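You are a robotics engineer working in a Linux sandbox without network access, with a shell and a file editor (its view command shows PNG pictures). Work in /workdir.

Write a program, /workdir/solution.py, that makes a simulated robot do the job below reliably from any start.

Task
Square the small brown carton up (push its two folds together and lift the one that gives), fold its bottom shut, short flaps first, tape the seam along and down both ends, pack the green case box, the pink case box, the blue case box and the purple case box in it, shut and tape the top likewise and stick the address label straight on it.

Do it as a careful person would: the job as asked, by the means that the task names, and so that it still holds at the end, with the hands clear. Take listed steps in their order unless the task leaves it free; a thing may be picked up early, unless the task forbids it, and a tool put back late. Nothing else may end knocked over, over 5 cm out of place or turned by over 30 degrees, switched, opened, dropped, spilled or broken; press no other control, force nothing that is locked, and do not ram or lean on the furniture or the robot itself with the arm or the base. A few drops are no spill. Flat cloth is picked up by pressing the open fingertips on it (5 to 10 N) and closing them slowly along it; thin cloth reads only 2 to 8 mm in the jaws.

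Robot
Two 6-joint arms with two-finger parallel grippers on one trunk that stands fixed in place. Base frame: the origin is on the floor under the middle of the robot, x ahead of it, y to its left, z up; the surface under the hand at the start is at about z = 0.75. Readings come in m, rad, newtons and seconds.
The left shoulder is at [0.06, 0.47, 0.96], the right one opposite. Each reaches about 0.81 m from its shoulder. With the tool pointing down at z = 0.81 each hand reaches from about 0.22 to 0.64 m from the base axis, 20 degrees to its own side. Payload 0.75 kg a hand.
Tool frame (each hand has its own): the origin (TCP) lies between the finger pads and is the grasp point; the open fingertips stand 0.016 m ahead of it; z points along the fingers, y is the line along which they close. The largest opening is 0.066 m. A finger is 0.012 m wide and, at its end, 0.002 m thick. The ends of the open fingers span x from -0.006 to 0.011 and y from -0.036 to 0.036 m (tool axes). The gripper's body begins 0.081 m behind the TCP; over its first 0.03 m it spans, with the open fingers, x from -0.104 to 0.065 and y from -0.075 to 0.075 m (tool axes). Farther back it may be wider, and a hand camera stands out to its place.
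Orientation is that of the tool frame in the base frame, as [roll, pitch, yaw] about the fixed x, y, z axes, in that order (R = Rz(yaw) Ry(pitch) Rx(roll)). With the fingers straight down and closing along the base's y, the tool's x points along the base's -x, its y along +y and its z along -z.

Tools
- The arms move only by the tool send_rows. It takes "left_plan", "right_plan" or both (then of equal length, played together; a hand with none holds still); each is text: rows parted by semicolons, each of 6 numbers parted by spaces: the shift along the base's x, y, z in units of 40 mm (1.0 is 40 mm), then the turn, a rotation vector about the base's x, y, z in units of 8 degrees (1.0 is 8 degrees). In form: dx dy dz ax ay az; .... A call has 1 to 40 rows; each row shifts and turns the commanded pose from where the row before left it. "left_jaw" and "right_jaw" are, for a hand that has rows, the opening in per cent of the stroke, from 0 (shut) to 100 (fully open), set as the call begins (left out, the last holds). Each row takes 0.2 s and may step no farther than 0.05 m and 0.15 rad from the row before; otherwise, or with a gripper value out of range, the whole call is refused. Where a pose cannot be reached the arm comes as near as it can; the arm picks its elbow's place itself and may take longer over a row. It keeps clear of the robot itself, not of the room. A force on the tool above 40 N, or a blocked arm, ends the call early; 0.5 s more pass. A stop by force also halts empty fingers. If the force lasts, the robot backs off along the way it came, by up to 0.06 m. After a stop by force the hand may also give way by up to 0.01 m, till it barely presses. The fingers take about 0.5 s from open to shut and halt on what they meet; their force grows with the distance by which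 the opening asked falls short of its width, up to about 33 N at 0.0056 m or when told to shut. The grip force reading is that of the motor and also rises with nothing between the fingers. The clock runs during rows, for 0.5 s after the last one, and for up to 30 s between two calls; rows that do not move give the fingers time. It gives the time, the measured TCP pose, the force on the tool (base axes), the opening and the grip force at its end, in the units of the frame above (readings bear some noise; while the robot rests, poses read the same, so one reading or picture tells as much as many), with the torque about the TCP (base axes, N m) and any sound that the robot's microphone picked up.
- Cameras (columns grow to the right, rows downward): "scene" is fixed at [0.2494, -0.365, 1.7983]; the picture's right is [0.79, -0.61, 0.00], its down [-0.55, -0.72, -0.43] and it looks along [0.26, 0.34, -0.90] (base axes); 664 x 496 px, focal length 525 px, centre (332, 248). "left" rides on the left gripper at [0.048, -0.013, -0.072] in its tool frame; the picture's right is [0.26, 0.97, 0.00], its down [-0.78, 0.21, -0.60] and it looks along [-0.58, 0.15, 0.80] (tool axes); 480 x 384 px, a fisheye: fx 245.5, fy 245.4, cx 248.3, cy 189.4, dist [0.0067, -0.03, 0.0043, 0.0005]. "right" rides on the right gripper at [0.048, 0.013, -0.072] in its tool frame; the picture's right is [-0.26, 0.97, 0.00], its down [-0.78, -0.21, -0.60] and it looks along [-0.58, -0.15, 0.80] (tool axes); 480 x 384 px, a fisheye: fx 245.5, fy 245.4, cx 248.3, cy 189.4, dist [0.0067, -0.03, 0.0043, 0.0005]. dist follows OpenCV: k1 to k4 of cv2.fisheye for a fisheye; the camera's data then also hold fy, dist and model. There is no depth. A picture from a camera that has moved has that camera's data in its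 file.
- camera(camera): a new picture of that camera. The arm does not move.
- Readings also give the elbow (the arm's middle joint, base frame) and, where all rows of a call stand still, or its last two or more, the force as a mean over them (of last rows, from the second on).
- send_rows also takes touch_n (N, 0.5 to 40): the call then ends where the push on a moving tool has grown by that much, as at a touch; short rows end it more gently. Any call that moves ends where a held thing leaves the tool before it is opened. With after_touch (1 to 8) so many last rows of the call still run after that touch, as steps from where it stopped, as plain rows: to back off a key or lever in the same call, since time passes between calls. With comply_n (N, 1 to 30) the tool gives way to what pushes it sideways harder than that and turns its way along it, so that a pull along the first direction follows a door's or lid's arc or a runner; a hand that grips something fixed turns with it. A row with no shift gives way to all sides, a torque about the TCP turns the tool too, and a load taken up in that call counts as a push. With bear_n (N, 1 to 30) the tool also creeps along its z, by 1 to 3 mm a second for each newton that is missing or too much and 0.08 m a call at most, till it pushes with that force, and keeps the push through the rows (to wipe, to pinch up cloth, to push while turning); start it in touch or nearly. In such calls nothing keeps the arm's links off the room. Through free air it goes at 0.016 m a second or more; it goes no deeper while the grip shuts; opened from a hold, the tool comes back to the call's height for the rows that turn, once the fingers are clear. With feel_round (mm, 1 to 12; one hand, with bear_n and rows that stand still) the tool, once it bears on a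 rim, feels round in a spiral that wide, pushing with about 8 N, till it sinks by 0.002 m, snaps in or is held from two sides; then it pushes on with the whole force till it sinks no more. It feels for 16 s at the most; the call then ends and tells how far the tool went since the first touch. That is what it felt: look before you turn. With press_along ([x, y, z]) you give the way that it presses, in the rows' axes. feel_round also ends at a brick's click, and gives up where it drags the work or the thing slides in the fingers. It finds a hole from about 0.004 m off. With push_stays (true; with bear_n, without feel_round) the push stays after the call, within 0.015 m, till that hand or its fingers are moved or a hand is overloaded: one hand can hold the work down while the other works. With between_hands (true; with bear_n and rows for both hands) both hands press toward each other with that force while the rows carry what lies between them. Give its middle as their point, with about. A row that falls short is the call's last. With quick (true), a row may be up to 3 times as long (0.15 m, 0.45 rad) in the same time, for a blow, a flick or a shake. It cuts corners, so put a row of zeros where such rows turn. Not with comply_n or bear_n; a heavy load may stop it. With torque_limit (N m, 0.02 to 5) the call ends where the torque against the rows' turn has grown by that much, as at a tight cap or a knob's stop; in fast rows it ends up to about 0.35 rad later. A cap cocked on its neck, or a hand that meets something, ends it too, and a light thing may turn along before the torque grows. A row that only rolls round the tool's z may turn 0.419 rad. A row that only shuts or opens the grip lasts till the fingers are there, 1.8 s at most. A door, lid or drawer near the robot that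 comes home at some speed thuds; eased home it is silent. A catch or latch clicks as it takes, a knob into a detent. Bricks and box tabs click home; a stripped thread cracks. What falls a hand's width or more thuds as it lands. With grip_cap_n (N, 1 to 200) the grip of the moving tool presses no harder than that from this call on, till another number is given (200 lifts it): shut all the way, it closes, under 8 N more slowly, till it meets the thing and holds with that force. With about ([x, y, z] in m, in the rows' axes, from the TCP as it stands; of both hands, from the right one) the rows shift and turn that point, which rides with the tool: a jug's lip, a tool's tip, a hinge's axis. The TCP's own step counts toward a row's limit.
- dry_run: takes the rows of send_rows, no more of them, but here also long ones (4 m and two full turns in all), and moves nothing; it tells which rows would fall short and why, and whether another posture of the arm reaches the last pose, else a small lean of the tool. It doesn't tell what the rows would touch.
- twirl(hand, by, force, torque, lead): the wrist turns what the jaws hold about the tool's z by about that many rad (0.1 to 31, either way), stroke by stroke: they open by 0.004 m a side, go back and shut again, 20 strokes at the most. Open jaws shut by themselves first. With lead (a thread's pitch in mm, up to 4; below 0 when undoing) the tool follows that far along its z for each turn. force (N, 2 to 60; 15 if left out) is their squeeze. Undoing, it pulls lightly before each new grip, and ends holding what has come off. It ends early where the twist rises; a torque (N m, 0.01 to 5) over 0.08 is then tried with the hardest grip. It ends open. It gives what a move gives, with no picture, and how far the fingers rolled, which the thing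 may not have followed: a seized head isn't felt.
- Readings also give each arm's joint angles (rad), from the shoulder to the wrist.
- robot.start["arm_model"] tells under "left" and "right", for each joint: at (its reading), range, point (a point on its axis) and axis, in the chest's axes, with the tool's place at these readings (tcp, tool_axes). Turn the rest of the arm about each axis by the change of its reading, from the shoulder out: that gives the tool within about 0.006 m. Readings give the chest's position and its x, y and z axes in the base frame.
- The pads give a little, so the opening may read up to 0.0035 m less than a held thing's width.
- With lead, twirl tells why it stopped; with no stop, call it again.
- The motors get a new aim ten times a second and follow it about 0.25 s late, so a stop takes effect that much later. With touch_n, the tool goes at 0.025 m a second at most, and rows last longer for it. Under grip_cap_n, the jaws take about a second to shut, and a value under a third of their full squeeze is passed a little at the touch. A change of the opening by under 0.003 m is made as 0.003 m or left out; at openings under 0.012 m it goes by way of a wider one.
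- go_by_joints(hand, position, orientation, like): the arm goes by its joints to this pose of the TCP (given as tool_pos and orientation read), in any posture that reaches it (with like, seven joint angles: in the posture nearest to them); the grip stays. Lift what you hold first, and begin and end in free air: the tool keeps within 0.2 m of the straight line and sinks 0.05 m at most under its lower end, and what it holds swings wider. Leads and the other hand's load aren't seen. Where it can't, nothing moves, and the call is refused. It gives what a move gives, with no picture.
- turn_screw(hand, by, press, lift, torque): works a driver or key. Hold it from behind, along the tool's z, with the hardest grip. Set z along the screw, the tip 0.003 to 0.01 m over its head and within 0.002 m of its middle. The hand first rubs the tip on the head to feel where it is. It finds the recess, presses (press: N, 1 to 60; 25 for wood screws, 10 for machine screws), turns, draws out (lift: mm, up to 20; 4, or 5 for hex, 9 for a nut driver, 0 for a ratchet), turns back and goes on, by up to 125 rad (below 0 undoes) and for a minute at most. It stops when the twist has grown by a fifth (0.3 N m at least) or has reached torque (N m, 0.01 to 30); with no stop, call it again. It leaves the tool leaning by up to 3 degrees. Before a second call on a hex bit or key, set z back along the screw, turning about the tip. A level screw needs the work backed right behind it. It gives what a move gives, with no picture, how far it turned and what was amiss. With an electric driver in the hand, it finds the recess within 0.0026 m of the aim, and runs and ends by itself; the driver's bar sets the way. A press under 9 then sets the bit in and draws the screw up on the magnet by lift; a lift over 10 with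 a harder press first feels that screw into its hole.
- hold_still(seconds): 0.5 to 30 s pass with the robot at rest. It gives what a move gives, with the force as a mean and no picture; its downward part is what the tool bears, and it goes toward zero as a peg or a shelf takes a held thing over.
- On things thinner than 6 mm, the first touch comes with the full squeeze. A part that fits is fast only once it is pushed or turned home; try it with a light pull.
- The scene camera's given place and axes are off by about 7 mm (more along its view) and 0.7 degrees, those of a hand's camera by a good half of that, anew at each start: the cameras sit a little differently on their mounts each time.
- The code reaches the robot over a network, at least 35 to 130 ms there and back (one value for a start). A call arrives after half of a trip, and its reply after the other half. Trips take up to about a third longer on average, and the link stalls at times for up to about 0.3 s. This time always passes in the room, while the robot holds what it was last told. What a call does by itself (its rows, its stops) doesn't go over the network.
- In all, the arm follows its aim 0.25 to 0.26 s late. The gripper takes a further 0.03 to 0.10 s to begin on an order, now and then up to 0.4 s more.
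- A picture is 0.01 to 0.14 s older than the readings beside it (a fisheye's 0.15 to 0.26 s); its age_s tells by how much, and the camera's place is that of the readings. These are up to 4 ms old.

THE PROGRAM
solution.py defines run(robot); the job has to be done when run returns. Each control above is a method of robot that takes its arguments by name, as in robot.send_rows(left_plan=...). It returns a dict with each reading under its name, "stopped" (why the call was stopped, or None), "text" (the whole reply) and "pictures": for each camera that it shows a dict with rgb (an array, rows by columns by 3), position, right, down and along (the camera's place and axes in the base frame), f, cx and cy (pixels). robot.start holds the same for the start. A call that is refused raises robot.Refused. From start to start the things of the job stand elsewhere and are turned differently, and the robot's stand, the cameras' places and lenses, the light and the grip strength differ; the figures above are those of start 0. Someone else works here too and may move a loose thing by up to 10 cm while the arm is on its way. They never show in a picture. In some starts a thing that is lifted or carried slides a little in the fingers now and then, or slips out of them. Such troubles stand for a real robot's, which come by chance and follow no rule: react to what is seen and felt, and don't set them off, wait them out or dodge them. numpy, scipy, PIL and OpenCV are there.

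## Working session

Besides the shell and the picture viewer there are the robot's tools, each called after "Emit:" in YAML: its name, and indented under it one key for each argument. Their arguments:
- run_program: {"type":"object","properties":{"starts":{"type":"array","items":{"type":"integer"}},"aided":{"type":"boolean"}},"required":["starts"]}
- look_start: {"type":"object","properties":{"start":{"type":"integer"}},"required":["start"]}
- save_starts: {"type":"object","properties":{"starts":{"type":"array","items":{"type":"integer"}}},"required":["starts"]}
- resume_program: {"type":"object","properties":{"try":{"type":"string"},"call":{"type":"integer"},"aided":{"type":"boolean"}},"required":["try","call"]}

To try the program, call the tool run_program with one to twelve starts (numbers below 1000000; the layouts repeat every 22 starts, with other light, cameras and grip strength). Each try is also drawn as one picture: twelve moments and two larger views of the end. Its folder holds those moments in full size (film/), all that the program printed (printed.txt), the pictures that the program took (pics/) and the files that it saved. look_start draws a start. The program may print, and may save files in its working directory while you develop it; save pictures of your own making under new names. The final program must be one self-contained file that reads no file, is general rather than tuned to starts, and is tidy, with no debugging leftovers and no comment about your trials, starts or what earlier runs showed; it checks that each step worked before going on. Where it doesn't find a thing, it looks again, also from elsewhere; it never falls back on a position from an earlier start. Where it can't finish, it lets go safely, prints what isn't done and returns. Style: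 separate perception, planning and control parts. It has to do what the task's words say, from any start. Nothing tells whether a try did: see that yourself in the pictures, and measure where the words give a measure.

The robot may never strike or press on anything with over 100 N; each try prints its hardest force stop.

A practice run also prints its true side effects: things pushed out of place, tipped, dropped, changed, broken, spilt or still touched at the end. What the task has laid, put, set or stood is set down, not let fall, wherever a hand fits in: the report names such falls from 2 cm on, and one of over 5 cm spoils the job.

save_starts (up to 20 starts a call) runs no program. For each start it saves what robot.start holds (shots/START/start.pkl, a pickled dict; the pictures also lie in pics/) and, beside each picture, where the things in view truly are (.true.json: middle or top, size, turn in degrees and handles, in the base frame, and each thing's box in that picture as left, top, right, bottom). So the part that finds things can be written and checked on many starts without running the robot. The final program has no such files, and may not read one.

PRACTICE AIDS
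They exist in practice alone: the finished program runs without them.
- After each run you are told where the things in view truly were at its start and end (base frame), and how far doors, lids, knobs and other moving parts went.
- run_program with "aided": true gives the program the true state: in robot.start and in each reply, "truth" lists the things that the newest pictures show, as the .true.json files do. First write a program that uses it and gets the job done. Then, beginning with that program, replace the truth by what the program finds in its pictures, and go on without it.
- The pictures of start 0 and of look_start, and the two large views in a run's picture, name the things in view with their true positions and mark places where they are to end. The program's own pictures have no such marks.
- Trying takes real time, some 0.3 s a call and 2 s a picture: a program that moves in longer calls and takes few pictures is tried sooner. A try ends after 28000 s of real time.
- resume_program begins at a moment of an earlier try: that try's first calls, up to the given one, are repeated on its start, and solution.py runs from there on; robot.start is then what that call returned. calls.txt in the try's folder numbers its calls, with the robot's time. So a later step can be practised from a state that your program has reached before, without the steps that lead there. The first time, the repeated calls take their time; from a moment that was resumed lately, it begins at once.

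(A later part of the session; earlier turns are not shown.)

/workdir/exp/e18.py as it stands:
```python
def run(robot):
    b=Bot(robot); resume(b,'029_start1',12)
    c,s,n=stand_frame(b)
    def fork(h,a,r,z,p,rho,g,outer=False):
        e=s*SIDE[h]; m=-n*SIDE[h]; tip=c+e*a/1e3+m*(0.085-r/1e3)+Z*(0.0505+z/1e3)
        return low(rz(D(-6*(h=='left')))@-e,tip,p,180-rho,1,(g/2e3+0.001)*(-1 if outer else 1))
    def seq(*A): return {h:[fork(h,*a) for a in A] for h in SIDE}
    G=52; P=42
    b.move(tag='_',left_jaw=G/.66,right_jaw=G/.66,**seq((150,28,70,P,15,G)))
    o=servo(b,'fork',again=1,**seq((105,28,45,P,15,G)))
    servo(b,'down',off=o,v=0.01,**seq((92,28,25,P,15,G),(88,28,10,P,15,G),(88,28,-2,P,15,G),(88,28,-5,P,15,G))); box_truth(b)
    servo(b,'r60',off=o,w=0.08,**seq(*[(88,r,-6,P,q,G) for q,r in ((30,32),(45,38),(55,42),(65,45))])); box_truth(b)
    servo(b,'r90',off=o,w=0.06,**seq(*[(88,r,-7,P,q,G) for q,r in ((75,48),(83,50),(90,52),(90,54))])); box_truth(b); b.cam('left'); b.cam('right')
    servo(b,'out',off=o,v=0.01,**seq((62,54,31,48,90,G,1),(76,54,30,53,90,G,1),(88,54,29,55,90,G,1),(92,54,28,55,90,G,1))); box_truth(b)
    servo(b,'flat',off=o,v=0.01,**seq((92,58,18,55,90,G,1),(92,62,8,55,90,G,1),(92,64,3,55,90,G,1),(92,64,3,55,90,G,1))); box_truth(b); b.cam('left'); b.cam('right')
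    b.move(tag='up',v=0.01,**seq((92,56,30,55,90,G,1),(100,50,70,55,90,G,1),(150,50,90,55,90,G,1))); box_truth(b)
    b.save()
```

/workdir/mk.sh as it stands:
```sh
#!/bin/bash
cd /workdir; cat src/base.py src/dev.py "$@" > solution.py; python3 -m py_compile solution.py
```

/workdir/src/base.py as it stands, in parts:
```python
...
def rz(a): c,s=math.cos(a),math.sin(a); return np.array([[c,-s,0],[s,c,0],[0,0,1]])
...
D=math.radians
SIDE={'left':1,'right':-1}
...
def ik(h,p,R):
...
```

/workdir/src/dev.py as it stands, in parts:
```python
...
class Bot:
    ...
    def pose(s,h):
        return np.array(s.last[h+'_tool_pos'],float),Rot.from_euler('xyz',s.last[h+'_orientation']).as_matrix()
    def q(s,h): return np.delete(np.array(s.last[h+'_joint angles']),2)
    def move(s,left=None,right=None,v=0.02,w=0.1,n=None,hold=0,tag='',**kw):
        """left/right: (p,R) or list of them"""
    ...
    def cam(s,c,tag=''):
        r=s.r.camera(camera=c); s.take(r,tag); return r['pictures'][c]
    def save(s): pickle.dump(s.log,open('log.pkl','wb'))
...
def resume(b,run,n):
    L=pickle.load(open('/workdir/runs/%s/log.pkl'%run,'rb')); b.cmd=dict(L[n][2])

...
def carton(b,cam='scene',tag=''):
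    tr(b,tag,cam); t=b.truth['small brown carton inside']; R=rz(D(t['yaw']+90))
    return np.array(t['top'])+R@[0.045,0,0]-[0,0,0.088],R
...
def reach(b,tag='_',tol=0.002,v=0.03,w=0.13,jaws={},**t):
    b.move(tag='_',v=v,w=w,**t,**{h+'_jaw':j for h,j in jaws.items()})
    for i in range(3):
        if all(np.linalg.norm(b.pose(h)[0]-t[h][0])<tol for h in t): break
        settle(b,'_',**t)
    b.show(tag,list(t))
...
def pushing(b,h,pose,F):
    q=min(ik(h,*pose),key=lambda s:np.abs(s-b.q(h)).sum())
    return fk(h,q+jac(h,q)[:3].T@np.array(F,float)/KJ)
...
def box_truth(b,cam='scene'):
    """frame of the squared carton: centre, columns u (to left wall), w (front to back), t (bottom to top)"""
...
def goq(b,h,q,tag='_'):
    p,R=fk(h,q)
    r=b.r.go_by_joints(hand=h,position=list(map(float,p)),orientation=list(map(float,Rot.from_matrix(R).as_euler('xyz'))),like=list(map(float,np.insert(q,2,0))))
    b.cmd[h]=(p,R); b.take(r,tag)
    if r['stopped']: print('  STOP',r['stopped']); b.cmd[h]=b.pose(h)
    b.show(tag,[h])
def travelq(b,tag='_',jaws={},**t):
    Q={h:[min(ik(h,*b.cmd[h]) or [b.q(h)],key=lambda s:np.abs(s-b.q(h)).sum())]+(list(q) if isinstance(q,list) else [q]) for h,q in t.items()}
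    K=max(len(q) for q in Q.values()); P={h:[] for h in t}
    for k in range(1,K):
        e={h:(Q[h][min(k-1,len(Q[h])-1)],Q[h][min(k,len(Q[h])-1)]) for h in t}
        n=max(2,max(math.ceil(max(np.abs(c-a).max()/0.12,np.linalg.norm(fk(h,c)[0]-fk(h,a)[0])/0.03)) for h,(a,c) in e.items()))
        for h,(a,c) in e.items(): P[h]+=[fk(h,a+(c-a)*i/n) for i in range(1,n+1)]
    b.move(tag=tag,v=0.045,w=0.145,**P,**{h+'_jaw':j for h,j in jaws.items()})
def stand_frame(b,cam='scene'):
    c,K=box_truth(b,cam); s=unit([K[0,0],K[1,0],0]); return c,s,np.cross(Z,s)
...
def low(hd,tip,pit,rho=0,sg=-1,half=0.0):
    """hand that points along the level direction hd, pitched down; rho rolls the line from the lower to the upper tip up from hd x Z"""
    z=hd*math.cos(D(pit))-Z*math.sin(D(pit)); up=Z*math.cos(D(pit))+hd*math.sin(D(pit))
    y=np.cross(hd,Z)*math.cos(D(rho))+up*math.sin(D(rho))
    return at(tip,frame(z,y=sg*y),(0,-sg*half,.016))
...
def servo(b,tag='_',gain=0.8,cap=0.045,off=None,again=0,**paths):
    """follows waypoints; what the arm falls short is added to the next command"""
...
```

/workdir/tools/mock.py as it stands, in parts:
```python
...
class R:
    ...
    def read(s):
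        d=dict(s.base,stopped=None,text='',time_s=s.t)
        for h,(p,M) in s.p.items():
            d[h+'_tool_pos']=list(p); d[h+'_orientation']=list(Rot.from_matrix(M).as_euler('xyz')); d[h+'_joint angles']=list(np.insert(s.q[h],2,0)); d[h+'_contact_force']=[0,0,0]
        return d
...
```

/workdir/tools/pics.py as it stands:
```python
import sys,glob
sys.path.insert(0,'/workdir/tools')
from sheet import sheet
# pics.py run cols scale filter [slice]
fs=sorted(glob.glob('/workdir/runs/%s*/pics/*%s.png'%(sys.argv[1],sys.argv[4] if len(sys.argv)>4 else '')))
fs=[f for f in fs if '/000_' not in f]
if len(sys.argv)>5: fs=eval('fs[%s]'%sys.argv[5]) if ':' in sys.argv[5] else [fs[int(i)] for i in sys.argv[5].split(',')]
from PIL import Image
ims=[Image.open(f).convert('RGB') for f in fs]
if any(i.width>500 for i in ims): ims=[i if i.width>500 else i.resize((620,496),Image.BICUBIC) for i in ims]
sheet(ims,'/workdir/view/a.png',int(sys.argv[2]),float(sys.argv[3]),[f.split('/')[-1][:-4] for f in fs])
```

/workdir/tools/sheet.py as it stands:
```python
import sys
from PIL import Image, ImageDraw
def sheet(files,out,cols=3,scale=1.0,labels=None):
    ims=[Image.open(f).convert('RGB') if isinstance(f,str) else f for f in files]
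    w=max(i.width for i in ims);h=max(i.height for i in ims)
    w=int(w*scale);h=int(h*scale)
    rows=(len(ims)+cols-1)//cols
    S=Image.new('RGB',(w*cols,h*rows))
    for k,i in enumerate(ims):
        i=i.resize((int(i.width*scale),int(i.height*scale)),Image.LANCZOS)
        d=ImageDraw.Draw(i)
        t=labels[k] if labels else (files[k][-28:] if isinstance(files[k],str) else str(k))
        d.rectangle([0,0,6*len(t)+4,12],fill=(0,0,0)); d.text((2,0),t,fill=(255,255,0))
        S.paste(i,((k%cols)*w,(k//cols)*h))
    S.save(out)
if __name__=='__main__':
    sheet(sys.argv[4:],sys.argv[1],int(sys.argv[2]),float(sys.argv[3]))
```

View /workdir/runs/030_start1/film.png

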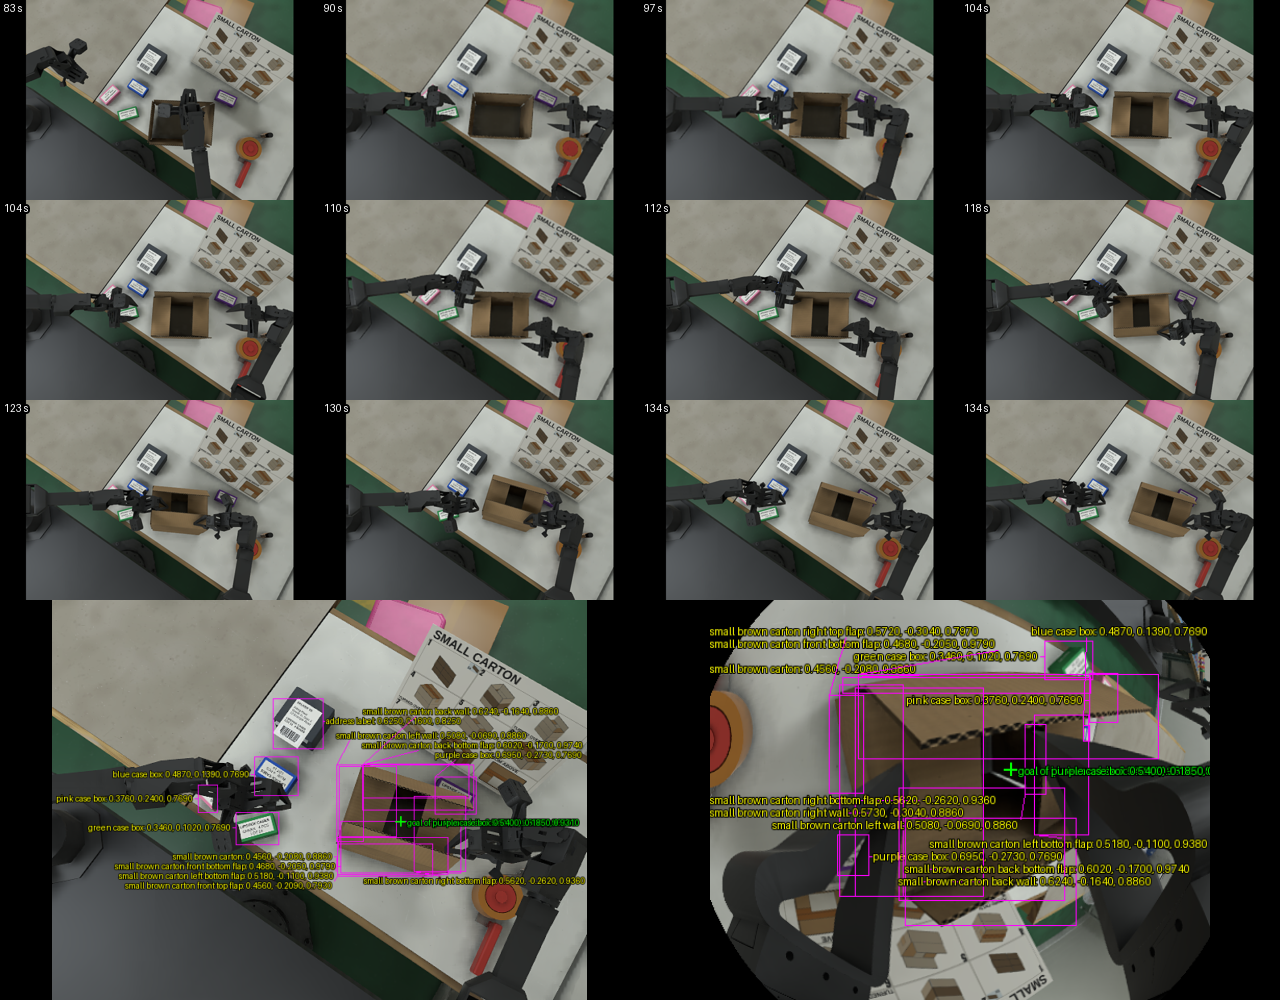

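```bash
cd /workdir && python3 tools/pics.py 030 3 0.9 ""
```

```text
(no output)
```

View /workdir/view/a.png

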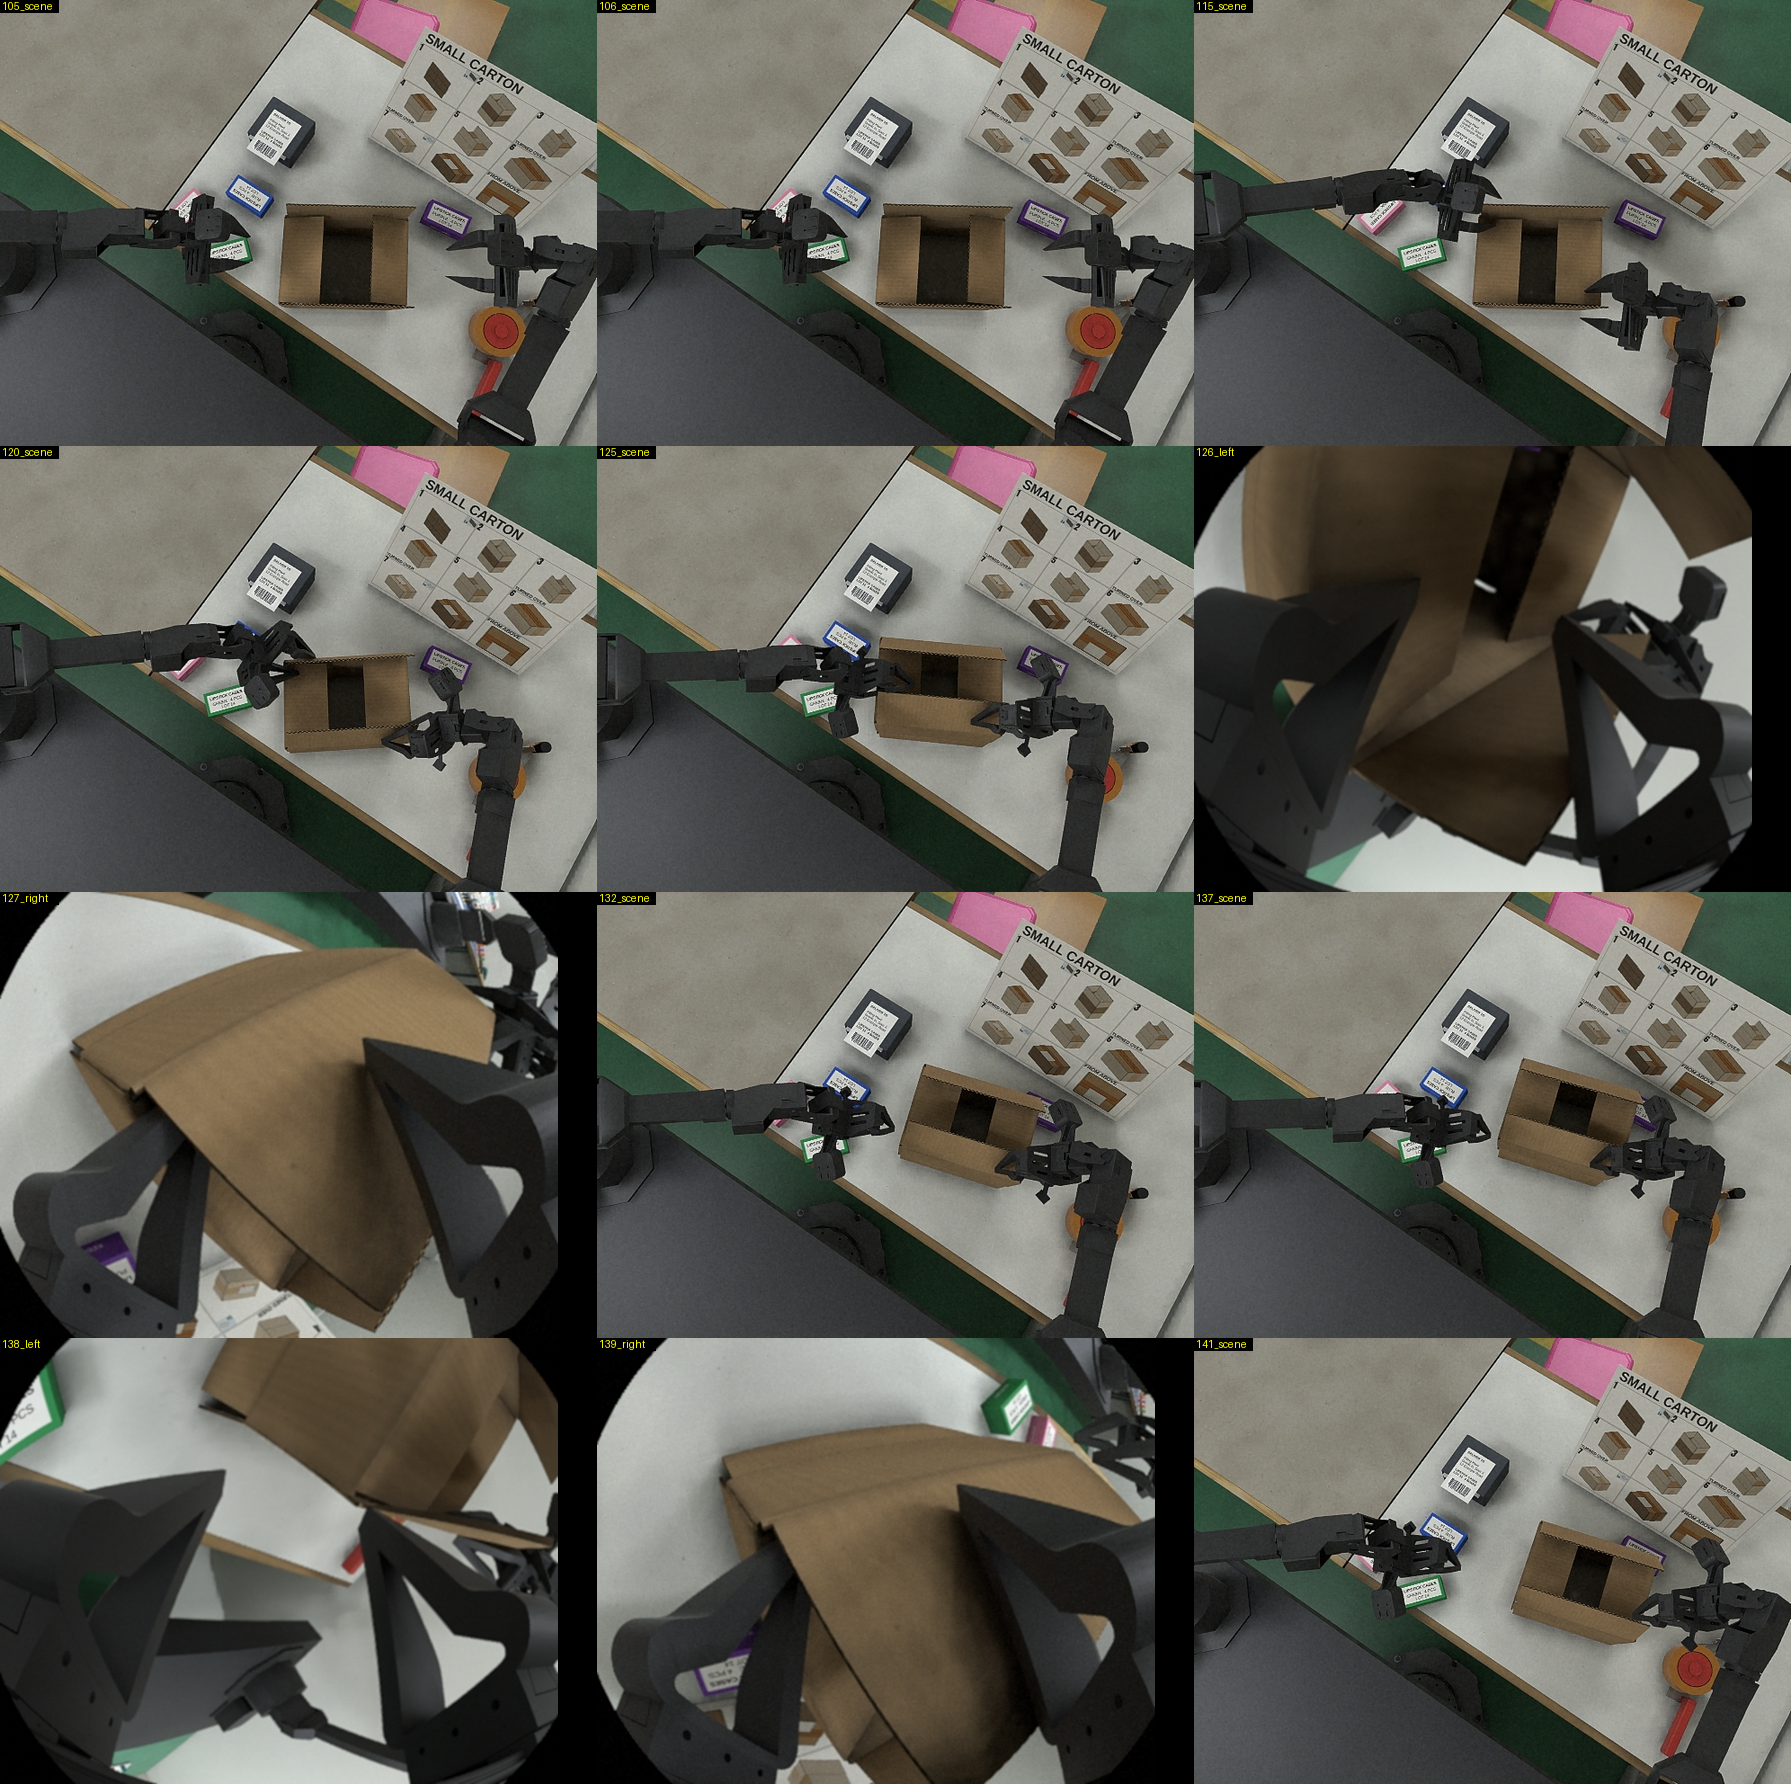

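```bash
cd /workdir
cat > exp/e19.py <<'EOF'
def run(robot):
    b=Bot(robot); resume(b,'029_start1',10)
    c,s,n=stand_frame(b)
    P=lambda a,nn,z: c+s*a/1e3+n*nn/1e3+Z*(0.0505+z/1e3)
    def fork(a,r,z,p,rho,g,outer=False): return low(rz(D(-6))@-s,P(a,r-85,z),p,180-rho,1,(g/2e3+0.001)*(-1 if outer else 1))
    def hard(pose,F=20): return pushing(b,'left',pose,[0,0,-F])
    b.move(tag='_',v=0.015,left=[low(-s,P(a,0,z),46) for a,z in ((60,-15),(60,10),(70,45),(130,70),(160,80))],right=[low(s,P(-a,nn,z),46) for a,nn,z in ((65,0,-22),(80,5,-15),(90,12,-14))])
    b.move(tag='hold',n=3,right_jaw=0,right=low(s,P(-90,15,-18),46),left_jaw=100,left=fork(160,40,80,32,15,66)); box_truth(b)
    o=servo(b,'fork',again=1,left=fork(105,40,45,32,15,66))
    b.move(tag='down',v=0.01,left=[fork(94,40,20,30,15,66),fork(92,40,-5,30,20,66),hard(fork(92,40,-5,30,25,66))]); box_truth(b)
    for tag,A in (('r60',[(35,40),(48,40),(60,41)]),('r90',[(75,42),(90,43)]),('r105',[(98,44),(105,45)])):
        b.move(tag=tag,w=0.07,left=[hard(fork(92,r,-5,30,q,66)) for q,r in A]); box_truth(b)
    for g in (56,46,40):
        b.move(tag='g%d'%g,n=3,left_jaw=g/.66,left=hard(fork(92,45,-5,30,105,g))); box_truth(b)
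    b.cam('left')
    def long(phi,out=0,dz=0,r=0.068):
        a=D(phi); return low(-n,c+Z*(0.0505+dz)+n*0.085-s*0.02+r*(-n*math.sin(a)+Z*math.cos(a))+(n*math.cos(a)+Z*math.sin(a))*(0.007+out),55)
    b.move(tag='_',right=[low(s,P(-120,15,20),46),low(s,P(-170,30,50),46),low(s,P(-170,120,80),50)]); box_truth(b)
    pre=long(0,0.025); q=[q for q in ik('right',*pre) if q[4]>0][0]
    travelq(b,jaws={'right':50},right=q); reach(b,'pre',right=pre)
    b.move(tag='45',v=0.01,right=[long(f) for f in (0,15,30,45)]); box_truth(b)
    b.move(tag='90',v=0.01,right=[long(f) for f in (60,75,88)]+[pushing(b,'right',long(88),[0,0,-15])]); box_truth(b); b.cam('right')
    b.save()
EOF
./mk.sh exp/e19.py && python3 tools/mock.py 029 10 | grep -v '  K'
```

```text
hold   #3 t5 | L 441 53 1042 e(3 -2 9) r(-1 -1 -1) F(0 0 0) g46.1 | R 496 -216 942 e(0 6 12) r(1 0 0) F(0 0 0) g46.4 
fork   #6 t7 | L err(1 0 2) off(-3 2 -8) F(0 0 0) g46
down   #7 t9 | L 469 -2 911 e(3 -2 9) r(-1 -1 -1) F(0 0 0) g46.1 
r60    #9 t12 | L 460 -16 923 e(3 -2 9) r(0 0 -1) F(0 0 0) g46.1 
r90    #11 t14 | L 444 -26 927 e(3 -2 9) r(0 0 -1) F(0 0 0) g46.1 
   !! jump left [  48   30   87   61   17 -171] [  48   30   87 -118  -17    4]
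r105   #13 t15 | L 434 -30 927 e(3 -2 9) r(0 0 -1) F(0 0 0) g46.1 
g56    #15 t16 | L 434 -27 923 e(3 -2 9) r(0 0 -1) F(0 0 0) g46.1 
g46    #17 t18 | L 434 -24 919 e(3 -2 9) r(0 0 -1) F(0 0 0) g46.1 
g40    #19 t19 | L 434 -23 917 e(3 -2 9) r(0 0 -1) F(0 0 0) g46.1 
pre    #26 t28 | R 359 -210 1018 e(0 6 12) r(0 -1 0) F(0 0 0) g46.4 
45     #27 t30 | R 423 -165 1015 e(0 6 12) r(0 -1 0) F(0 0 0) g46.4 
90     #29 t32 | R 439 -157 946 e(0 6 12) r(0 -1 0) F(0 0 0) g46.4 
```

```bash
cd /workdir && python3 - <<'EOF'
s=open('exp/e19.py').read()
s=s.replace("    o=servo(b,'fork'","    print(np.degrees(b.q('left')).round()); goq(b,'left',[q for q in ik('left',*fork(170,40,100,32,15,66)) if q[4]<0][0],'goq'); print(np.degrees(b.q('left')).round())\n    o=servo(b,'fork'")
s=s.replace("left=fork(160,40,80,32,15,66))","left=fork(170,40,100,32,15,66))")
open('exp/e19.py','w').write(s)
EOF
./mk.sh exp/e19.py && python3 tools/mock.py 029 10 | grep -v '  K'
```

```text
hold   #3 t5 | L 436 61 1062 e(3 -2 9) r(-1 -1 -1) F(0 0 0) g46.1 | R 496 -216 942 e(0 6 12) r(1 0 0) F(0 0 0) g46.4 
[ 40.   9.  97.  53.  28. -78.]
goq    #5 t5 | L 432 63 1053 e(0 0 0) r(0 0 0) F(0 0 0) g46.1 
[  40.    9.   98. -129.  -27.  103.]
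fork   #7 t7 | L err(0 0 0) off(0 0 0) F(0 0 0) g46
down   #8 t10 | L 466 0 902 e(0 0 0) r(0 0 0) F(0 0 0) g46.1 
r60    #10 t12 | L 456 -14 914 e(0 0 0) r(0 0 0) F(0 0 0) g46.1 
r90    #12 t14 | L 440 -24 919 e(0 0 0) r(0 0 0) F(0 0 0) g46.1 
r105   #14 t16 | L 431 -29 918 e(0 0 0) r(0 0 0) F(0 0 0) g46.1 
g56    #16 t17 | L 431 -26 914 e(0 0 0) r(0 0 0) F(0 0 0) g46.1 
g46    #18 t18 | L 431 -23 910 e(0 0 0) r(0 0 0) F(0 0 0) g46.1 
g40    #20 t19 | L 431 -21 908 e(0 0 0) r(0 0 0) F(0 0 0) g46.1 
pre    #27 t28 | R 359 -210 1018 e(0 6 12) r(0 -1 0) F(0 0 0) g46.4 
45     #28 t30 | R 423 -165 1015 e(0 6 12) r(0 -1 0) F(0 0 0) g46.4 
90     #30 t33 | R 439 -157 946 e(0 6 12) r(0 -1 0) F(0 0 0) g46.4 
```

Emit:
resume_program:
  try: "029_start1"
  call: 80
  aided: true

```text
start 1: the program ran to its end; ended at 141 s after 32 calls; force stops 0; side effects: order carton left bottom is still touched; picture: runs/031_start1/film.png
truly, at the start (base frame, m): green case box middle [0.346, 0.102, 0.769], turned -41.0 degrees; small brown carton inside top [0.435, -0.085, 0.838], turned -90.0 degrees; pink case box middle [0.376, 0.24, 0.769], turned 170.0 degrees; blue case box middle [0.487, 0.139, 0.769], turned 90.0 degrees; purple case box middle [0.692, -0.273, 0.769], turned -83.0 degrees; address label middle [0.625, 0.16, 0.825], turned -90.0 degrees; small brown carton back bottom flap middle [0.386, -0.255, 0.762], turned to 0.0 degrees (shut 90.0, open 0.0); small brown carton front bottom flap middle [0.386, -0.085, 0.752], turned to 0.0 degrees (shut 90.0, open 0.0); small brown carton back wall middle [0.48, -0.255, 0.762], turned to 178.0 degrees (shut 90.0, open 0.0); small brown carton left bottom flap middle [0.39, -0.05, 0.759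], turned to 0.0 degrees (shut 90.0, open 0.0); small brown carton left wall middle [0.48, -0.05, 0.759], turned to 2.0 degrees (shut 90.0, open 0.0); small brown carton back top flap middle [0.574, -0.255, 0.762], turned to 0.0 degrees (shut 90.0, open 0.0); small brown carton front top flap middle [0.574, -0.085, 0.752], turned to 0.0 degrees (shut 90.0, open 0.0); small brown carton left top flap middle [0.57, -0.05, 0.759], turned to 0.0 degrees (shut 90.0, open 0.0); red tape gun middle [0.499, -0.503, 0.779], turned 5.0 degrees; label feeder middle [0.651, 0.16, 0.787], turned -90.0 degrees
truly, at the end (base frame, m): small brown carton middle [0.361, -0.268, 0.886], turned -59.0 degrees; green case box middle [0.346, 0.102, 0.769], turned -41.0 degrees; small brown carton inside top [0.436, -0.224, 0.931], turned -59.0 degrees; pink case box middle [0.376, 0.24, 0.769], turned 170.0 degrees; blue case box middle [0.487, 0.139, 0.769], turned 90.0 degrees; purple case box middle [0.692, -0.273, 0.769], turned -83.0 degrees; address label middle [0.625, 0.16, 0.825], turned -90.0 degrees; small brown carton left bottom flap middle [0.396, -0.159, 0.928], turned to 97.6 degrees (shut 90.0, open 0.0); small brown carton back bottom flap middle [0.515, -0.185, 0.98], turned to -1.4 degrees (shut 90.0, open 0.0); small brown carton back wall middle [0.514, -0.186, 0.886], turned to 92.3 degrees (shut 90.0, open 0.0); small brown carton left wall middle [0.376, -0.122, 0.886], turned to 87.7 degrees (shut 90.0, open 0.0); small brown carton right bottom flap middle [0.48, -0.296, 0.947], turned to 71.8 degrees (shut 90.0, open 0.0); small brown carton front bottom flap middle [0.361, -0.268, 0.98], turned to -1.5 degrees (shut 90.0, open 0.0); small brown carton left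 top flap middle [0.376, -0.122, 0.797], turned to 0.1 degrees (shut 90.0, open 0.0); small brown carton back top flap middle [0.514, -0.186, 0.793], turned to 0.0 degrees (shut 90.0, open 0.0); small brown carton right wall middle [0.5, -0.332, 0.886], turned to 87.7 degrees (shut 90.0, open 0.0)
truly, parts that move: small brown carton back bottom flap turns from 90 (shut) to 0 (open) degrees: 0 at the start, -1.5 to 1.3 on the way, -1.4 at the end; small brown carton front bottom flap turns from 90 (shut) to 0 (open) degrees: 0 at the start, -1.5 to 0.2 on the way, -1.5 at the end; small brown carton back wall turns from 90 (shut) to 0 (open) degrees: 178 at the start, 92.3 to 178 on the way, 92.3 at the end; small brown carton left bottom flap turns from 90 (shut) to 0 (open) degrees: 0 at the start, 0 to 121 on the way, 97.6 at the end; small brown carton left wall turns from 90 (shut) to 0 (open) degrees: 2 at the start, 2 to 87.7 on the way, 87.7 at the end; small brown carton back top flap turns from 90 (shut) to 0 (open) degrees: 0 at the start, 0 to 0.7 on the way, 0 at the end; small brown carton front top flap turns from 90 (shut) to 0 (open) degrees: 0 at the start, 0 to 1.4 on the way, 1.4 at the end; small brown carton left top flap turns from 90 (shut) to 0 (open) degrees: 0 at the start, 0 to 0.1 on the way, 0.1 at the end
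   K [ 456 -128  886] psi 31 t [-0. -0. -1.] th [87.7] bb-1 fb-1 lb121 lt0 rb115 rt0
hold   #3 t106 | L 438 58 1039 e(5 -5 -14) r(1 2 0) F(7 -8 0) g65.9 | R 495 -217 925 e(-1 4 -6) r(0 1 0) F(7 4 1) g22.7 
   K [ 469 -146  901] psi 30 t [-0.06  0.12 -0.99] th [87.4] bb-1 fb-1 ft0 lb63 rb119 rt0
[ 40.  12.  97.  51.  28. -76.]
goq    #5 t110 | L 432 61 1035 e(0 -2 -18) r(1 1 0) F(1 -2 -3) g65.9 
[  40.   11.   98. -128.  -27.  103.]
fork   #7 t112 | L err(-1 1 -6) off(2 -4 13) F(-6 5 1) g66
down   #8 t116 | L 466 1 900 e(0 1 -2) r(0 0 0) F(0 0 2) g65.9 
   K [ 475 -151  886] psi 29 t [-0. -0. -1.] th [87.5] bb-1 fb-1 lb62 lt0 rb113 rt0
r60    #10 t118 | L 457 -6 897 e(1 8 -18) r(1 2 1) F(-4 5 0) g65.9 
   K [ 470 -168  886] psi 32 t [-0. -0. -1.] th [87.6] bb-1 fb0 lb62 lt0 rb108 rt0
r90    #12 t120 | L 441 -22 898 e(0 2 -20) r(1 2 0) F(6 -5 -2) g65.9 
   K [ 462 -191  886] psi 40 t [ 0.  0. -1.] th [87.7] bb-1 fb0 lb62 lt0 rb105 rt0
r105   #14 t122 | L 432 -26 894 e(1 2 -24) r(2 1 0) F(7 -8 -3) g65.9 
   K [ 458 -198  886] psi 43 t [ 0.  0. -1.] th [87.7] bb-1 fb0 lb62 lt0 rb104 rt0
g56    #16 t123 | L 430 -25 891 e(-1 1 -23) r(2 1 0) F(6 -6 -5) g56.2 
   K [ 458 -198  886] psi 43 t [ 0.  0. -1.] th [87.7] bb-1 fb0 lb62 lt0 rb104 rt0
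g46    #18 t124 | L 429 -23 889 e(-1 -1 -21) r(2 1 0) F(6 -7 -3) g46.1 
   K [ 458 -198  886] psi 43 t [ 0.  0. -1.] th [87.7] bb-1 fb0 lb62 lt0 rb104 rt0
g40    #20 t126 | L 429 -21 886 e(-2 0 -22) r(2 1 0) F(6 -7 -4) g40.0 
   K [ 458 -198  886] psi 43 t [ 0.  0. -1.] th [87.7] bb-1 fb0 lb62 lt0 rb104 rt0
   K [ 450 -213  886] psi 35 t [-0. -0. -1.] th [87.6] bb-1 bt0 fb0 lb62 lt0 rb71
pre    #27 t136 | R 359 -210 1020 e(3 4 0) r(-2 1 -1) F(5 7 2) g33.1 
45     #28 t138 | R 422 -172 1006 e(-1 -1 3) r(-2 0 0) F(-8 -5 -2) g33.1 
   K [ 439 -225  886] psi 30 t [-0. -0. -1.] th [87.6] bb-1 bt0 fb-1 ft1 lb62 lt0 rb71
90     #30 t140 | R 442 -160 947 e(2 2 13) r(0 -1 -1) F(3 2 8) g33.1 
   K [ 438 -227  886] psi 30 t [-0. -0. -1.] th [87.7] bb-1 bt0 fb-1 ft1 lb97 lt0 rb71
```

```bash
cd /workdir && python3 - <<'EOF'
import glob
from PIL import Image
fs=sorted(glob.glob('runs/031_start1/pics/*scene.png')); print(fs)
ims=[Image.open(f).convert('RGB').crop((200,150,620,440)) for f in fs[-12:-6]]
W=Image.new('RGB',(420*3,290*2))
for i,m in enumerate(ims): W.paste(m,(420*(i%3),290*(i//3)))
W=W.resize((W.width*3//2,W.height*3//2),Image.BICUBIC); W.save('view/a.png')
EOF
```

```text
['runs/031_start1/pics/102_scene.png', 'runs/031_start1/pics/103_scene.png', 'runs/031_start1/pics/107_scene.png', 'runs/031_start1/pics/113_scene.png', 'runs/031_start1/pics/115_scene.png', 'runs/031_start1/pics/117_scene.png', 'runs/031_start1/pics/119_scene.png', 'runs/031_start1/pics/121_scene.png', 'runs/031_start1/pics/123_scene.png', 'runs/031_start1/pics/125_scene.png', 'runs/031_start1/pics/128_scene.png', 'runs/031_start1/pics/134_scene.png', 'runs/031_start1/pics/136_scene.png']
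```

View /workdir/view/a.png

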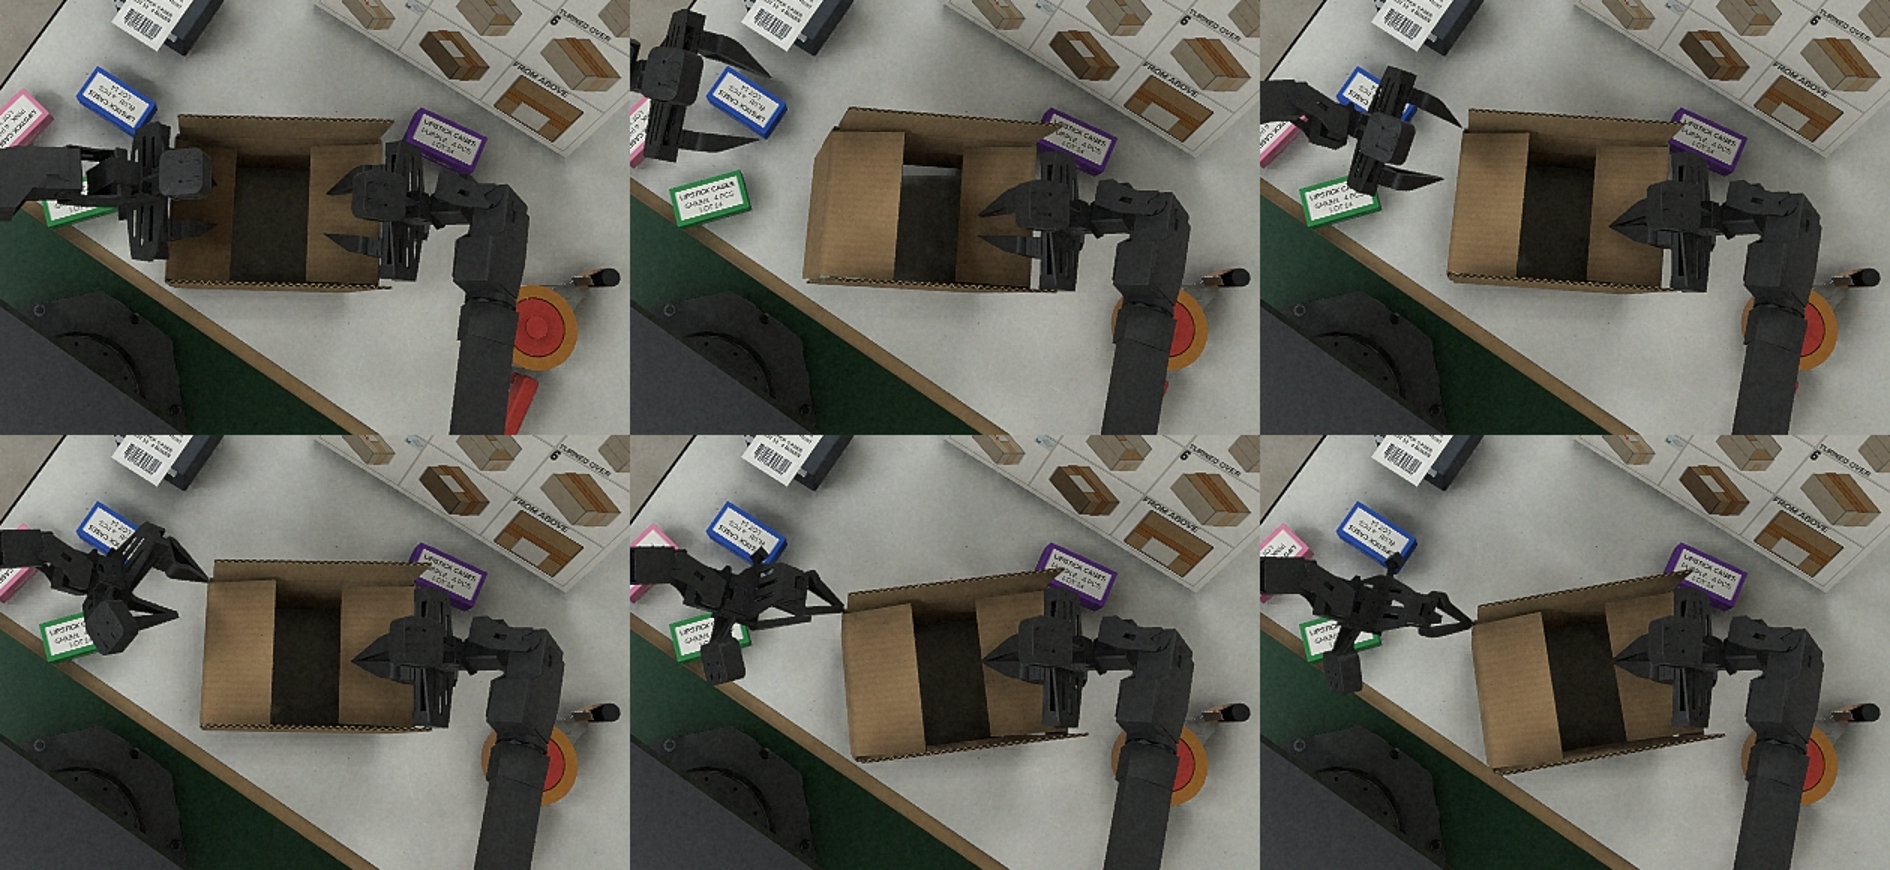

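```bash
cd /workdir && python3 - <<'EOF'
s=open('exp/e19.py').read()
a=s.index("    b.move(tag='_',v=0.015,left=[low(-s"); z=s.index("    for tag,A in")
s=s[:a]+"""    b.move(tag='_',right_jaw=0,right=low(s,P(-150,10,70),46),left_jaw=100,left=fork(170,40,100,32,15,66))
    goq(b,'left',[q for q in ik('left',*fork(170,40,100,32,15,66)) if q[4]<0][0])
    o=servo(b,'fork',again=1,left=fork(100,40,45,32,15,66),right=low(s,P(-95,10,35),46))
    servo(b,'_',off=o,v=0.01,left=[fork(94,40,20,30,15,66),fork(92,40,5,30,20,66)],right=[low(s,P(-92,10,z),46) for z in (15,3)])
    b.move(tag='down',v=0.01,left=hard(fork(92,40,-5,30,25,66)),right=pushing(b,'right',low(s,P(-92,10,-4),46),[0,0,-8])); box_truth(b)
"""+s[z:]
s=s.replace("resume(b,'029_start1',10)","resume(b,'029_start1',12)").replace("low(s,P(-120,15,20),46),low(s,P(-170,30,50),46)","low(s,P(-94,10,25),46),low(s,P(-170,30,50),46)")
open('exp/e19.py','w').write(s)
EOF
./mk.sh exp/e19.py && python3 tools/mock.py 029 12 | grep '!!'
```

```text
(no output)
```

Emit:
resume_program:
  try: "029_start1"
  call: 82
  aided: true

```text
start 1: the program ran to its end; ended at 142 s after 32 calls; force stops 0; side effects: order carton is still touched; order carton left bottom is still touched; order carton back bottom is still touched; order carton front bottom is still touched; picture: runs/032_start1/film.png
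truly, at the start (base frame, m): green case box middle [0.346, 0.102, 0.769], turned -41.0 degrees; small brown carton inside top [0.435, -0.085, 0.838], turned -90.0 degrees; pink case box middle [0.376, 0.24, 0.769], turned 170.0 degrees; blue case box middle [0.487, 0.139, 0.769], turned 90.0 degrees; purple case box middle [0.692, -0.273, 0.769], turned -83.0 degrees; address label middle [0.625, 0.16, 0.825], turned -90.0 degrees; small brown carton back bottom flap middle [0.386, -0.255, 0.762], turned to 0.0 degrees (shut 90.0, open 0.0); small brown carton front bottom flap middle [0.386, -0.085, 0.752], turned to 0.0 degrees (shut 90.0, open 0.0); small brown carton back wall middle [0.48, -0.255, 0.762], turned to 178.0 degrees (shut 90.0, open 0.0); small brown carton left bottom flap middle [0.39, -0.05, 0.759], turned to 0.0 degrees (shut 90.0, open 0.0); small brown carton left wall middle [0.48, -0.05, 0.759], turned to 2.0 degrees (shut 90.0, open 0.0); small brown carton back top flap middle [0.574, -0.255, 0.762], turned to 0.0 degrees (shut 90.0, open 0.0); small brown carton front top flap middle [0.574, -0.085, 0.752], turned to 0.0 degrees (shut 90.0, open 0.0); small brown carton left top flap middle [0.57, -0.05, 0.759], turned to 0.0 degrees (shut 90.0, open 0.0); red tape gun middle [0.499, -0.503, 0.779], turned 5.0 degrees; label feeder middle [0.651, 0.16, 0.787], turned -90.0 degrees
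truly, at the end (base frame, m): small brown carton middle [0.467, -0.162, 0.896], turned -36.0 degrees; green case box middle [0.346, 0.102, 0.769], turned -41.0 degrees; small brown carton inside top [0.515, -0.089, 0.938], turned -36.0 degrees; pink case box middle [0.376, 0.24, 0.769], turned 170.0 degrees; blue case box middle [0.487, 0.139, 0.769], turned 90.0 degrees; purple case box middle [0.692, -0.273, 0.769], turned -83.0 degrees; address label middle [0.625, 0.16, 0.825], turned -90.0 degrees; small brown carton front bottom flap middle [0.462, -0.155, 0.989], turned to 1.3 degrees (shut 90.0, open 0.0); small brown carton left bottom flap middle [0.453, -0.046, 0.93], turned to 94.4 degrees (shut 90.0, open 0.0); small brown carton left wall middle [0.422, -0.023, 0.883], turned to 87.7 degrees (shut 90.0, open 0.0); small brown carton back bottom flap middle [0.546, -0.054, 0.957], turned to 71.7 degrees (shut 90.0, open 0.0); small brown carton right bottom flap middle [0.582, -0.135, 0.948], turned to 89.3 degrees (shut 90.0, open 0.0); small brown carton back wall middle [0.574, -0.026, 0.892], turned to 92.3 degrees (shut 90.0, open 0.0); small brown carton front top flap middle [0.471, -0.17, 0.802], turned to -2.1 degrees (shut 90.0, open 0.0); small brown carton left top flap middle [0.428, -0.031, 0.794], turned to 2.7 degrees (shut 90.0, open 0.0); small brown carton back top flap middle [0.571, -0.042, 0.801], turned to 17.1 degrees (shut 90.0, open 0.0)
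truly, parts that move: small brown carton back bottom flap turns from 90 (shut) to 0 (open) degrees: 0 at the start, -1.5 to 71.7 on the way, 71.7 at the end; small brown carton front bottom flap turns from 90 (shut) to 0 (open) degrees: 0 at the start, -1 to 11.5 on the way, 1.3 at the end; small brown carton back wall turns from 90 (shut) to 0 (open) degrees: 178 at the start, 91.3 to 178 on the way, 92.3 at the end; small brown carton left bottom flap turns from 90 (shut) to 0 (open) degrees: 0 at the start, 0 to 104.4 on the way, 94.4 at the end; small brown carton left wall turns from 90 (shut) to 0 (open) degrees: 2 at the start, 2 to 88.7 on the way, 87.7 at the end; small brown carton back top flap turns from 90 (shut) to 0 (open) degrees: 0 at the start, 0 to 17.1 on the way, 17.1 at the end; small brown carton front top flap turns from 90 (shut) to 0 (open) degrees: 0 at the start, -2.1 to 0 on the way, -2.1 at the end; small brown carton left top flap turns from 90 (shut) to 0 (open) degrees: 0 at the start, 0 to 2.7 on the way, 2.7 at the end
   K [ 456 -128  886] psi 31 t [-0. -0. -1.] th [87.7] bb-1 fb-1 lb62 lt0 rb60 rt0
fork   #5 t112 | L err(1 0 -2) off(1 -4 10) F(-7 8 0) g66 | R err(1 1 -3) off(-4 1 12) F(17 5 2) g0
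down   #8 t117 | L 470 -5 948 e(5 -5 46) r(-5 0 2) F(0 1 25) g64.8 | R 501 -219 945 e(1 4 14) r(1 -1 0) F(-1 0 7) g0.0 
   K [ 455 -128  886] psi 31 t [-0. -0. -1.] th [87.8] bb-1 fb-1 lb104 lt0 rb96 rt0
r60    #10 t120 | L 462 -18 963 e(6 -4 48) r(-7 3 4) F(-4 8 32) g64.8 
   K [ 458 -127  886] psi 32 t [-0. -0. -1.] th [87.8] bb14 fb-1 lb99 lt0 rb97 rt0
r90    #12 t122 | L 450 -28 968 e(9 -4 49) r(-5 -1 2) F(1 6 30) g63.4 
   K [ 465 -125  886] psi 31 t [-0. -0. -1.] th [87.7] bb46 fb-1 lb97 lt0 rb97 rt0
r105   #14 t124 | L 441 -32 967 e(10 -4 49) r(-5 -2 1) F(4 2 26) g63.4 
   K [ 467 -125  886] psi 31 t [-0. -0. -1.] th [87.7] bb53 fb-1 lb97 lt0 rb97 rt0
g56    #16 t125 | L 437 -33 963 e(7 -8 48) r(-4 -2 1) F(4 -2 27) g53.6 
   K [ 466 -126  886] psi 31 t [-0. -0. -1.] th [88.3] bb59 fb-1 lb96 lt0 rb98 rt0
g46    #18 t126 | L 436 -32 957 e(5 -9 47) r(-5 -2 0) F(2 -1 27) g43.2 
   K [ 466 -127  886] psi 31 t [ 0.  0. -1.] th [88.6] bb65 fb-1 lb95 lt0 rb98 rt0
g40    #20 t128 | L 435 -31 954 e(4 -10 46) r(-5 -2 0) F(3 -5 24) g37.4 
   K [ 466 -127  886] psi 31 t [-0. -0. -1.] th [88.7] bb68 fb-1 lb95 lt0 rb99 rt0
   K [ 466 -127  886] psi 31 t [-0. -0. -1.] th [88.7] bb68 bt7 fb-1 lb95 lt0 rb89
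pre    #27 t137 | R 360 -210 1018 e(4 3 1) r(-2 1 -1) F(5 7 2) g33.1 
45     #28 t140 | R 420 -173 1006 e(-4 -2 3) r(-2 1 0) F(-12 -8 -1) g32.8 
   K [ 485 -115  888] psi 36 t [ 0.   -0.04 -1.  ] th [87.7] bb69 bt15 fb11 lb94 lt0 rb89
90     #30 t142 | R 446 -165 957 e(6 -2 23) r(0 -2 -1) F(-6 -10 17) g32.0 
   K [520 -94 894] psi 53 t [ 0.05 -0.07 -1.  ] th [87.7] bb71 fb1 ft-2 lb94 lt2 rb89
```

```bash
cd /workdir
cat > exp/e20.py <<'EOF'
def run(robot):
    b=Bot(robot); resume(b,'029_start1',12)
    c,s,n=stand_frame(b)
    def fork(h,a,r,z,p,rho,g,outer=False):
        e=s*SIDE[h]; m=-n*SIDE[h]; tip=c+e*a/1e3+m*(0.085-r/1e3)+Z*(0.0505+z/1e3)
        return low(rz(D(-6*(h=='left')))@-e,tip,p,180-rho,1,(g/2e3+0.001)*(-1 if outer else 1))
    def seq(*A,F=0): return {h:[pushing(b,h,fork(h,*a),[0,0,-F]) for a in A] for h in SIDE}
    def jaws(g): return {h+'_jaw':g/.66 for h in SIDE}
    b.move(tag='_',**jaws(66),**seq((170,40,100,32,15,66)))
    goq(b,'left',[q for q in ik('left',*fork('left',170,40,100,32,15,66)) if q[4]<0][0])
    o=servo(b,'fork',again=1,**seq((100,42,45,32,15,66)))
    servo(b,'_',off=o,v=0.01,**seq((94,42,20,30,15,66),(92,42,5,30,20,66)))
    b.move(tag='down',v=0.01,**seq((92,42,-5,30,25,66),F=15)); box_truth(b)
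    b.move(tag='r100',w=0.07,**seq(*[(92,r,-5,30,q,66) for q,r in ((35,42),(48,42),(60,43),(75,44),(90,45),(100,46))],F=15)); box_truth(b)
    for g in (56,48,40): b.move(tag='g%d'%g,n=3,**jaws(g),**seq((92,46,-5,30,100,g),F=15))
    box_truth(b)
    o={}
    for h in SIDE:
        p,R=b.pose(h); t=p+R@[0,0.021,0.016]-c; print(h,'outer tip',np.round([t@s*SIDE[h]*1e3,85+t@n*SIDE[h]*1e3,t[2]*1e3-50.5]))
    for a,p,q,g in ((72,32,100,42),(74,38,98,48),(77,44,96,54),(80,50,94,60),(84,55,92,66)):
        servo(b,'out',off=o,n=3,gain=0.6,**jaws(g),**seq((a,58,36,p,q,g,1)))
    box_truth(b)
    servo(b,'flat',off=o,v=0.01,gain=0.6,**seq((86,62,22,55,92,66,1),(86,64,10,55,92,66,1),(86,65,3,55,92,66,1),(86,65,3,55,92,66,1))); box_truth(b); b.cam('left'); b.cam('right')
    b.move(tag='up',v=0.01,**seq((86,60,30,55,92,66,1),(86,50,70,55,92,66,1),(100,50,100,55,92,66,1),(150,50,110,55,92,66,1))); box_truth(b)
    b.save()
EOF
./mk.sh exp/e20.py && python3 tools/mock.py 029 12 | grep '!!\|outer'
```

```text
left outer tip [77. 57. -8.]
right outer tip [72. 51.  8.]
```

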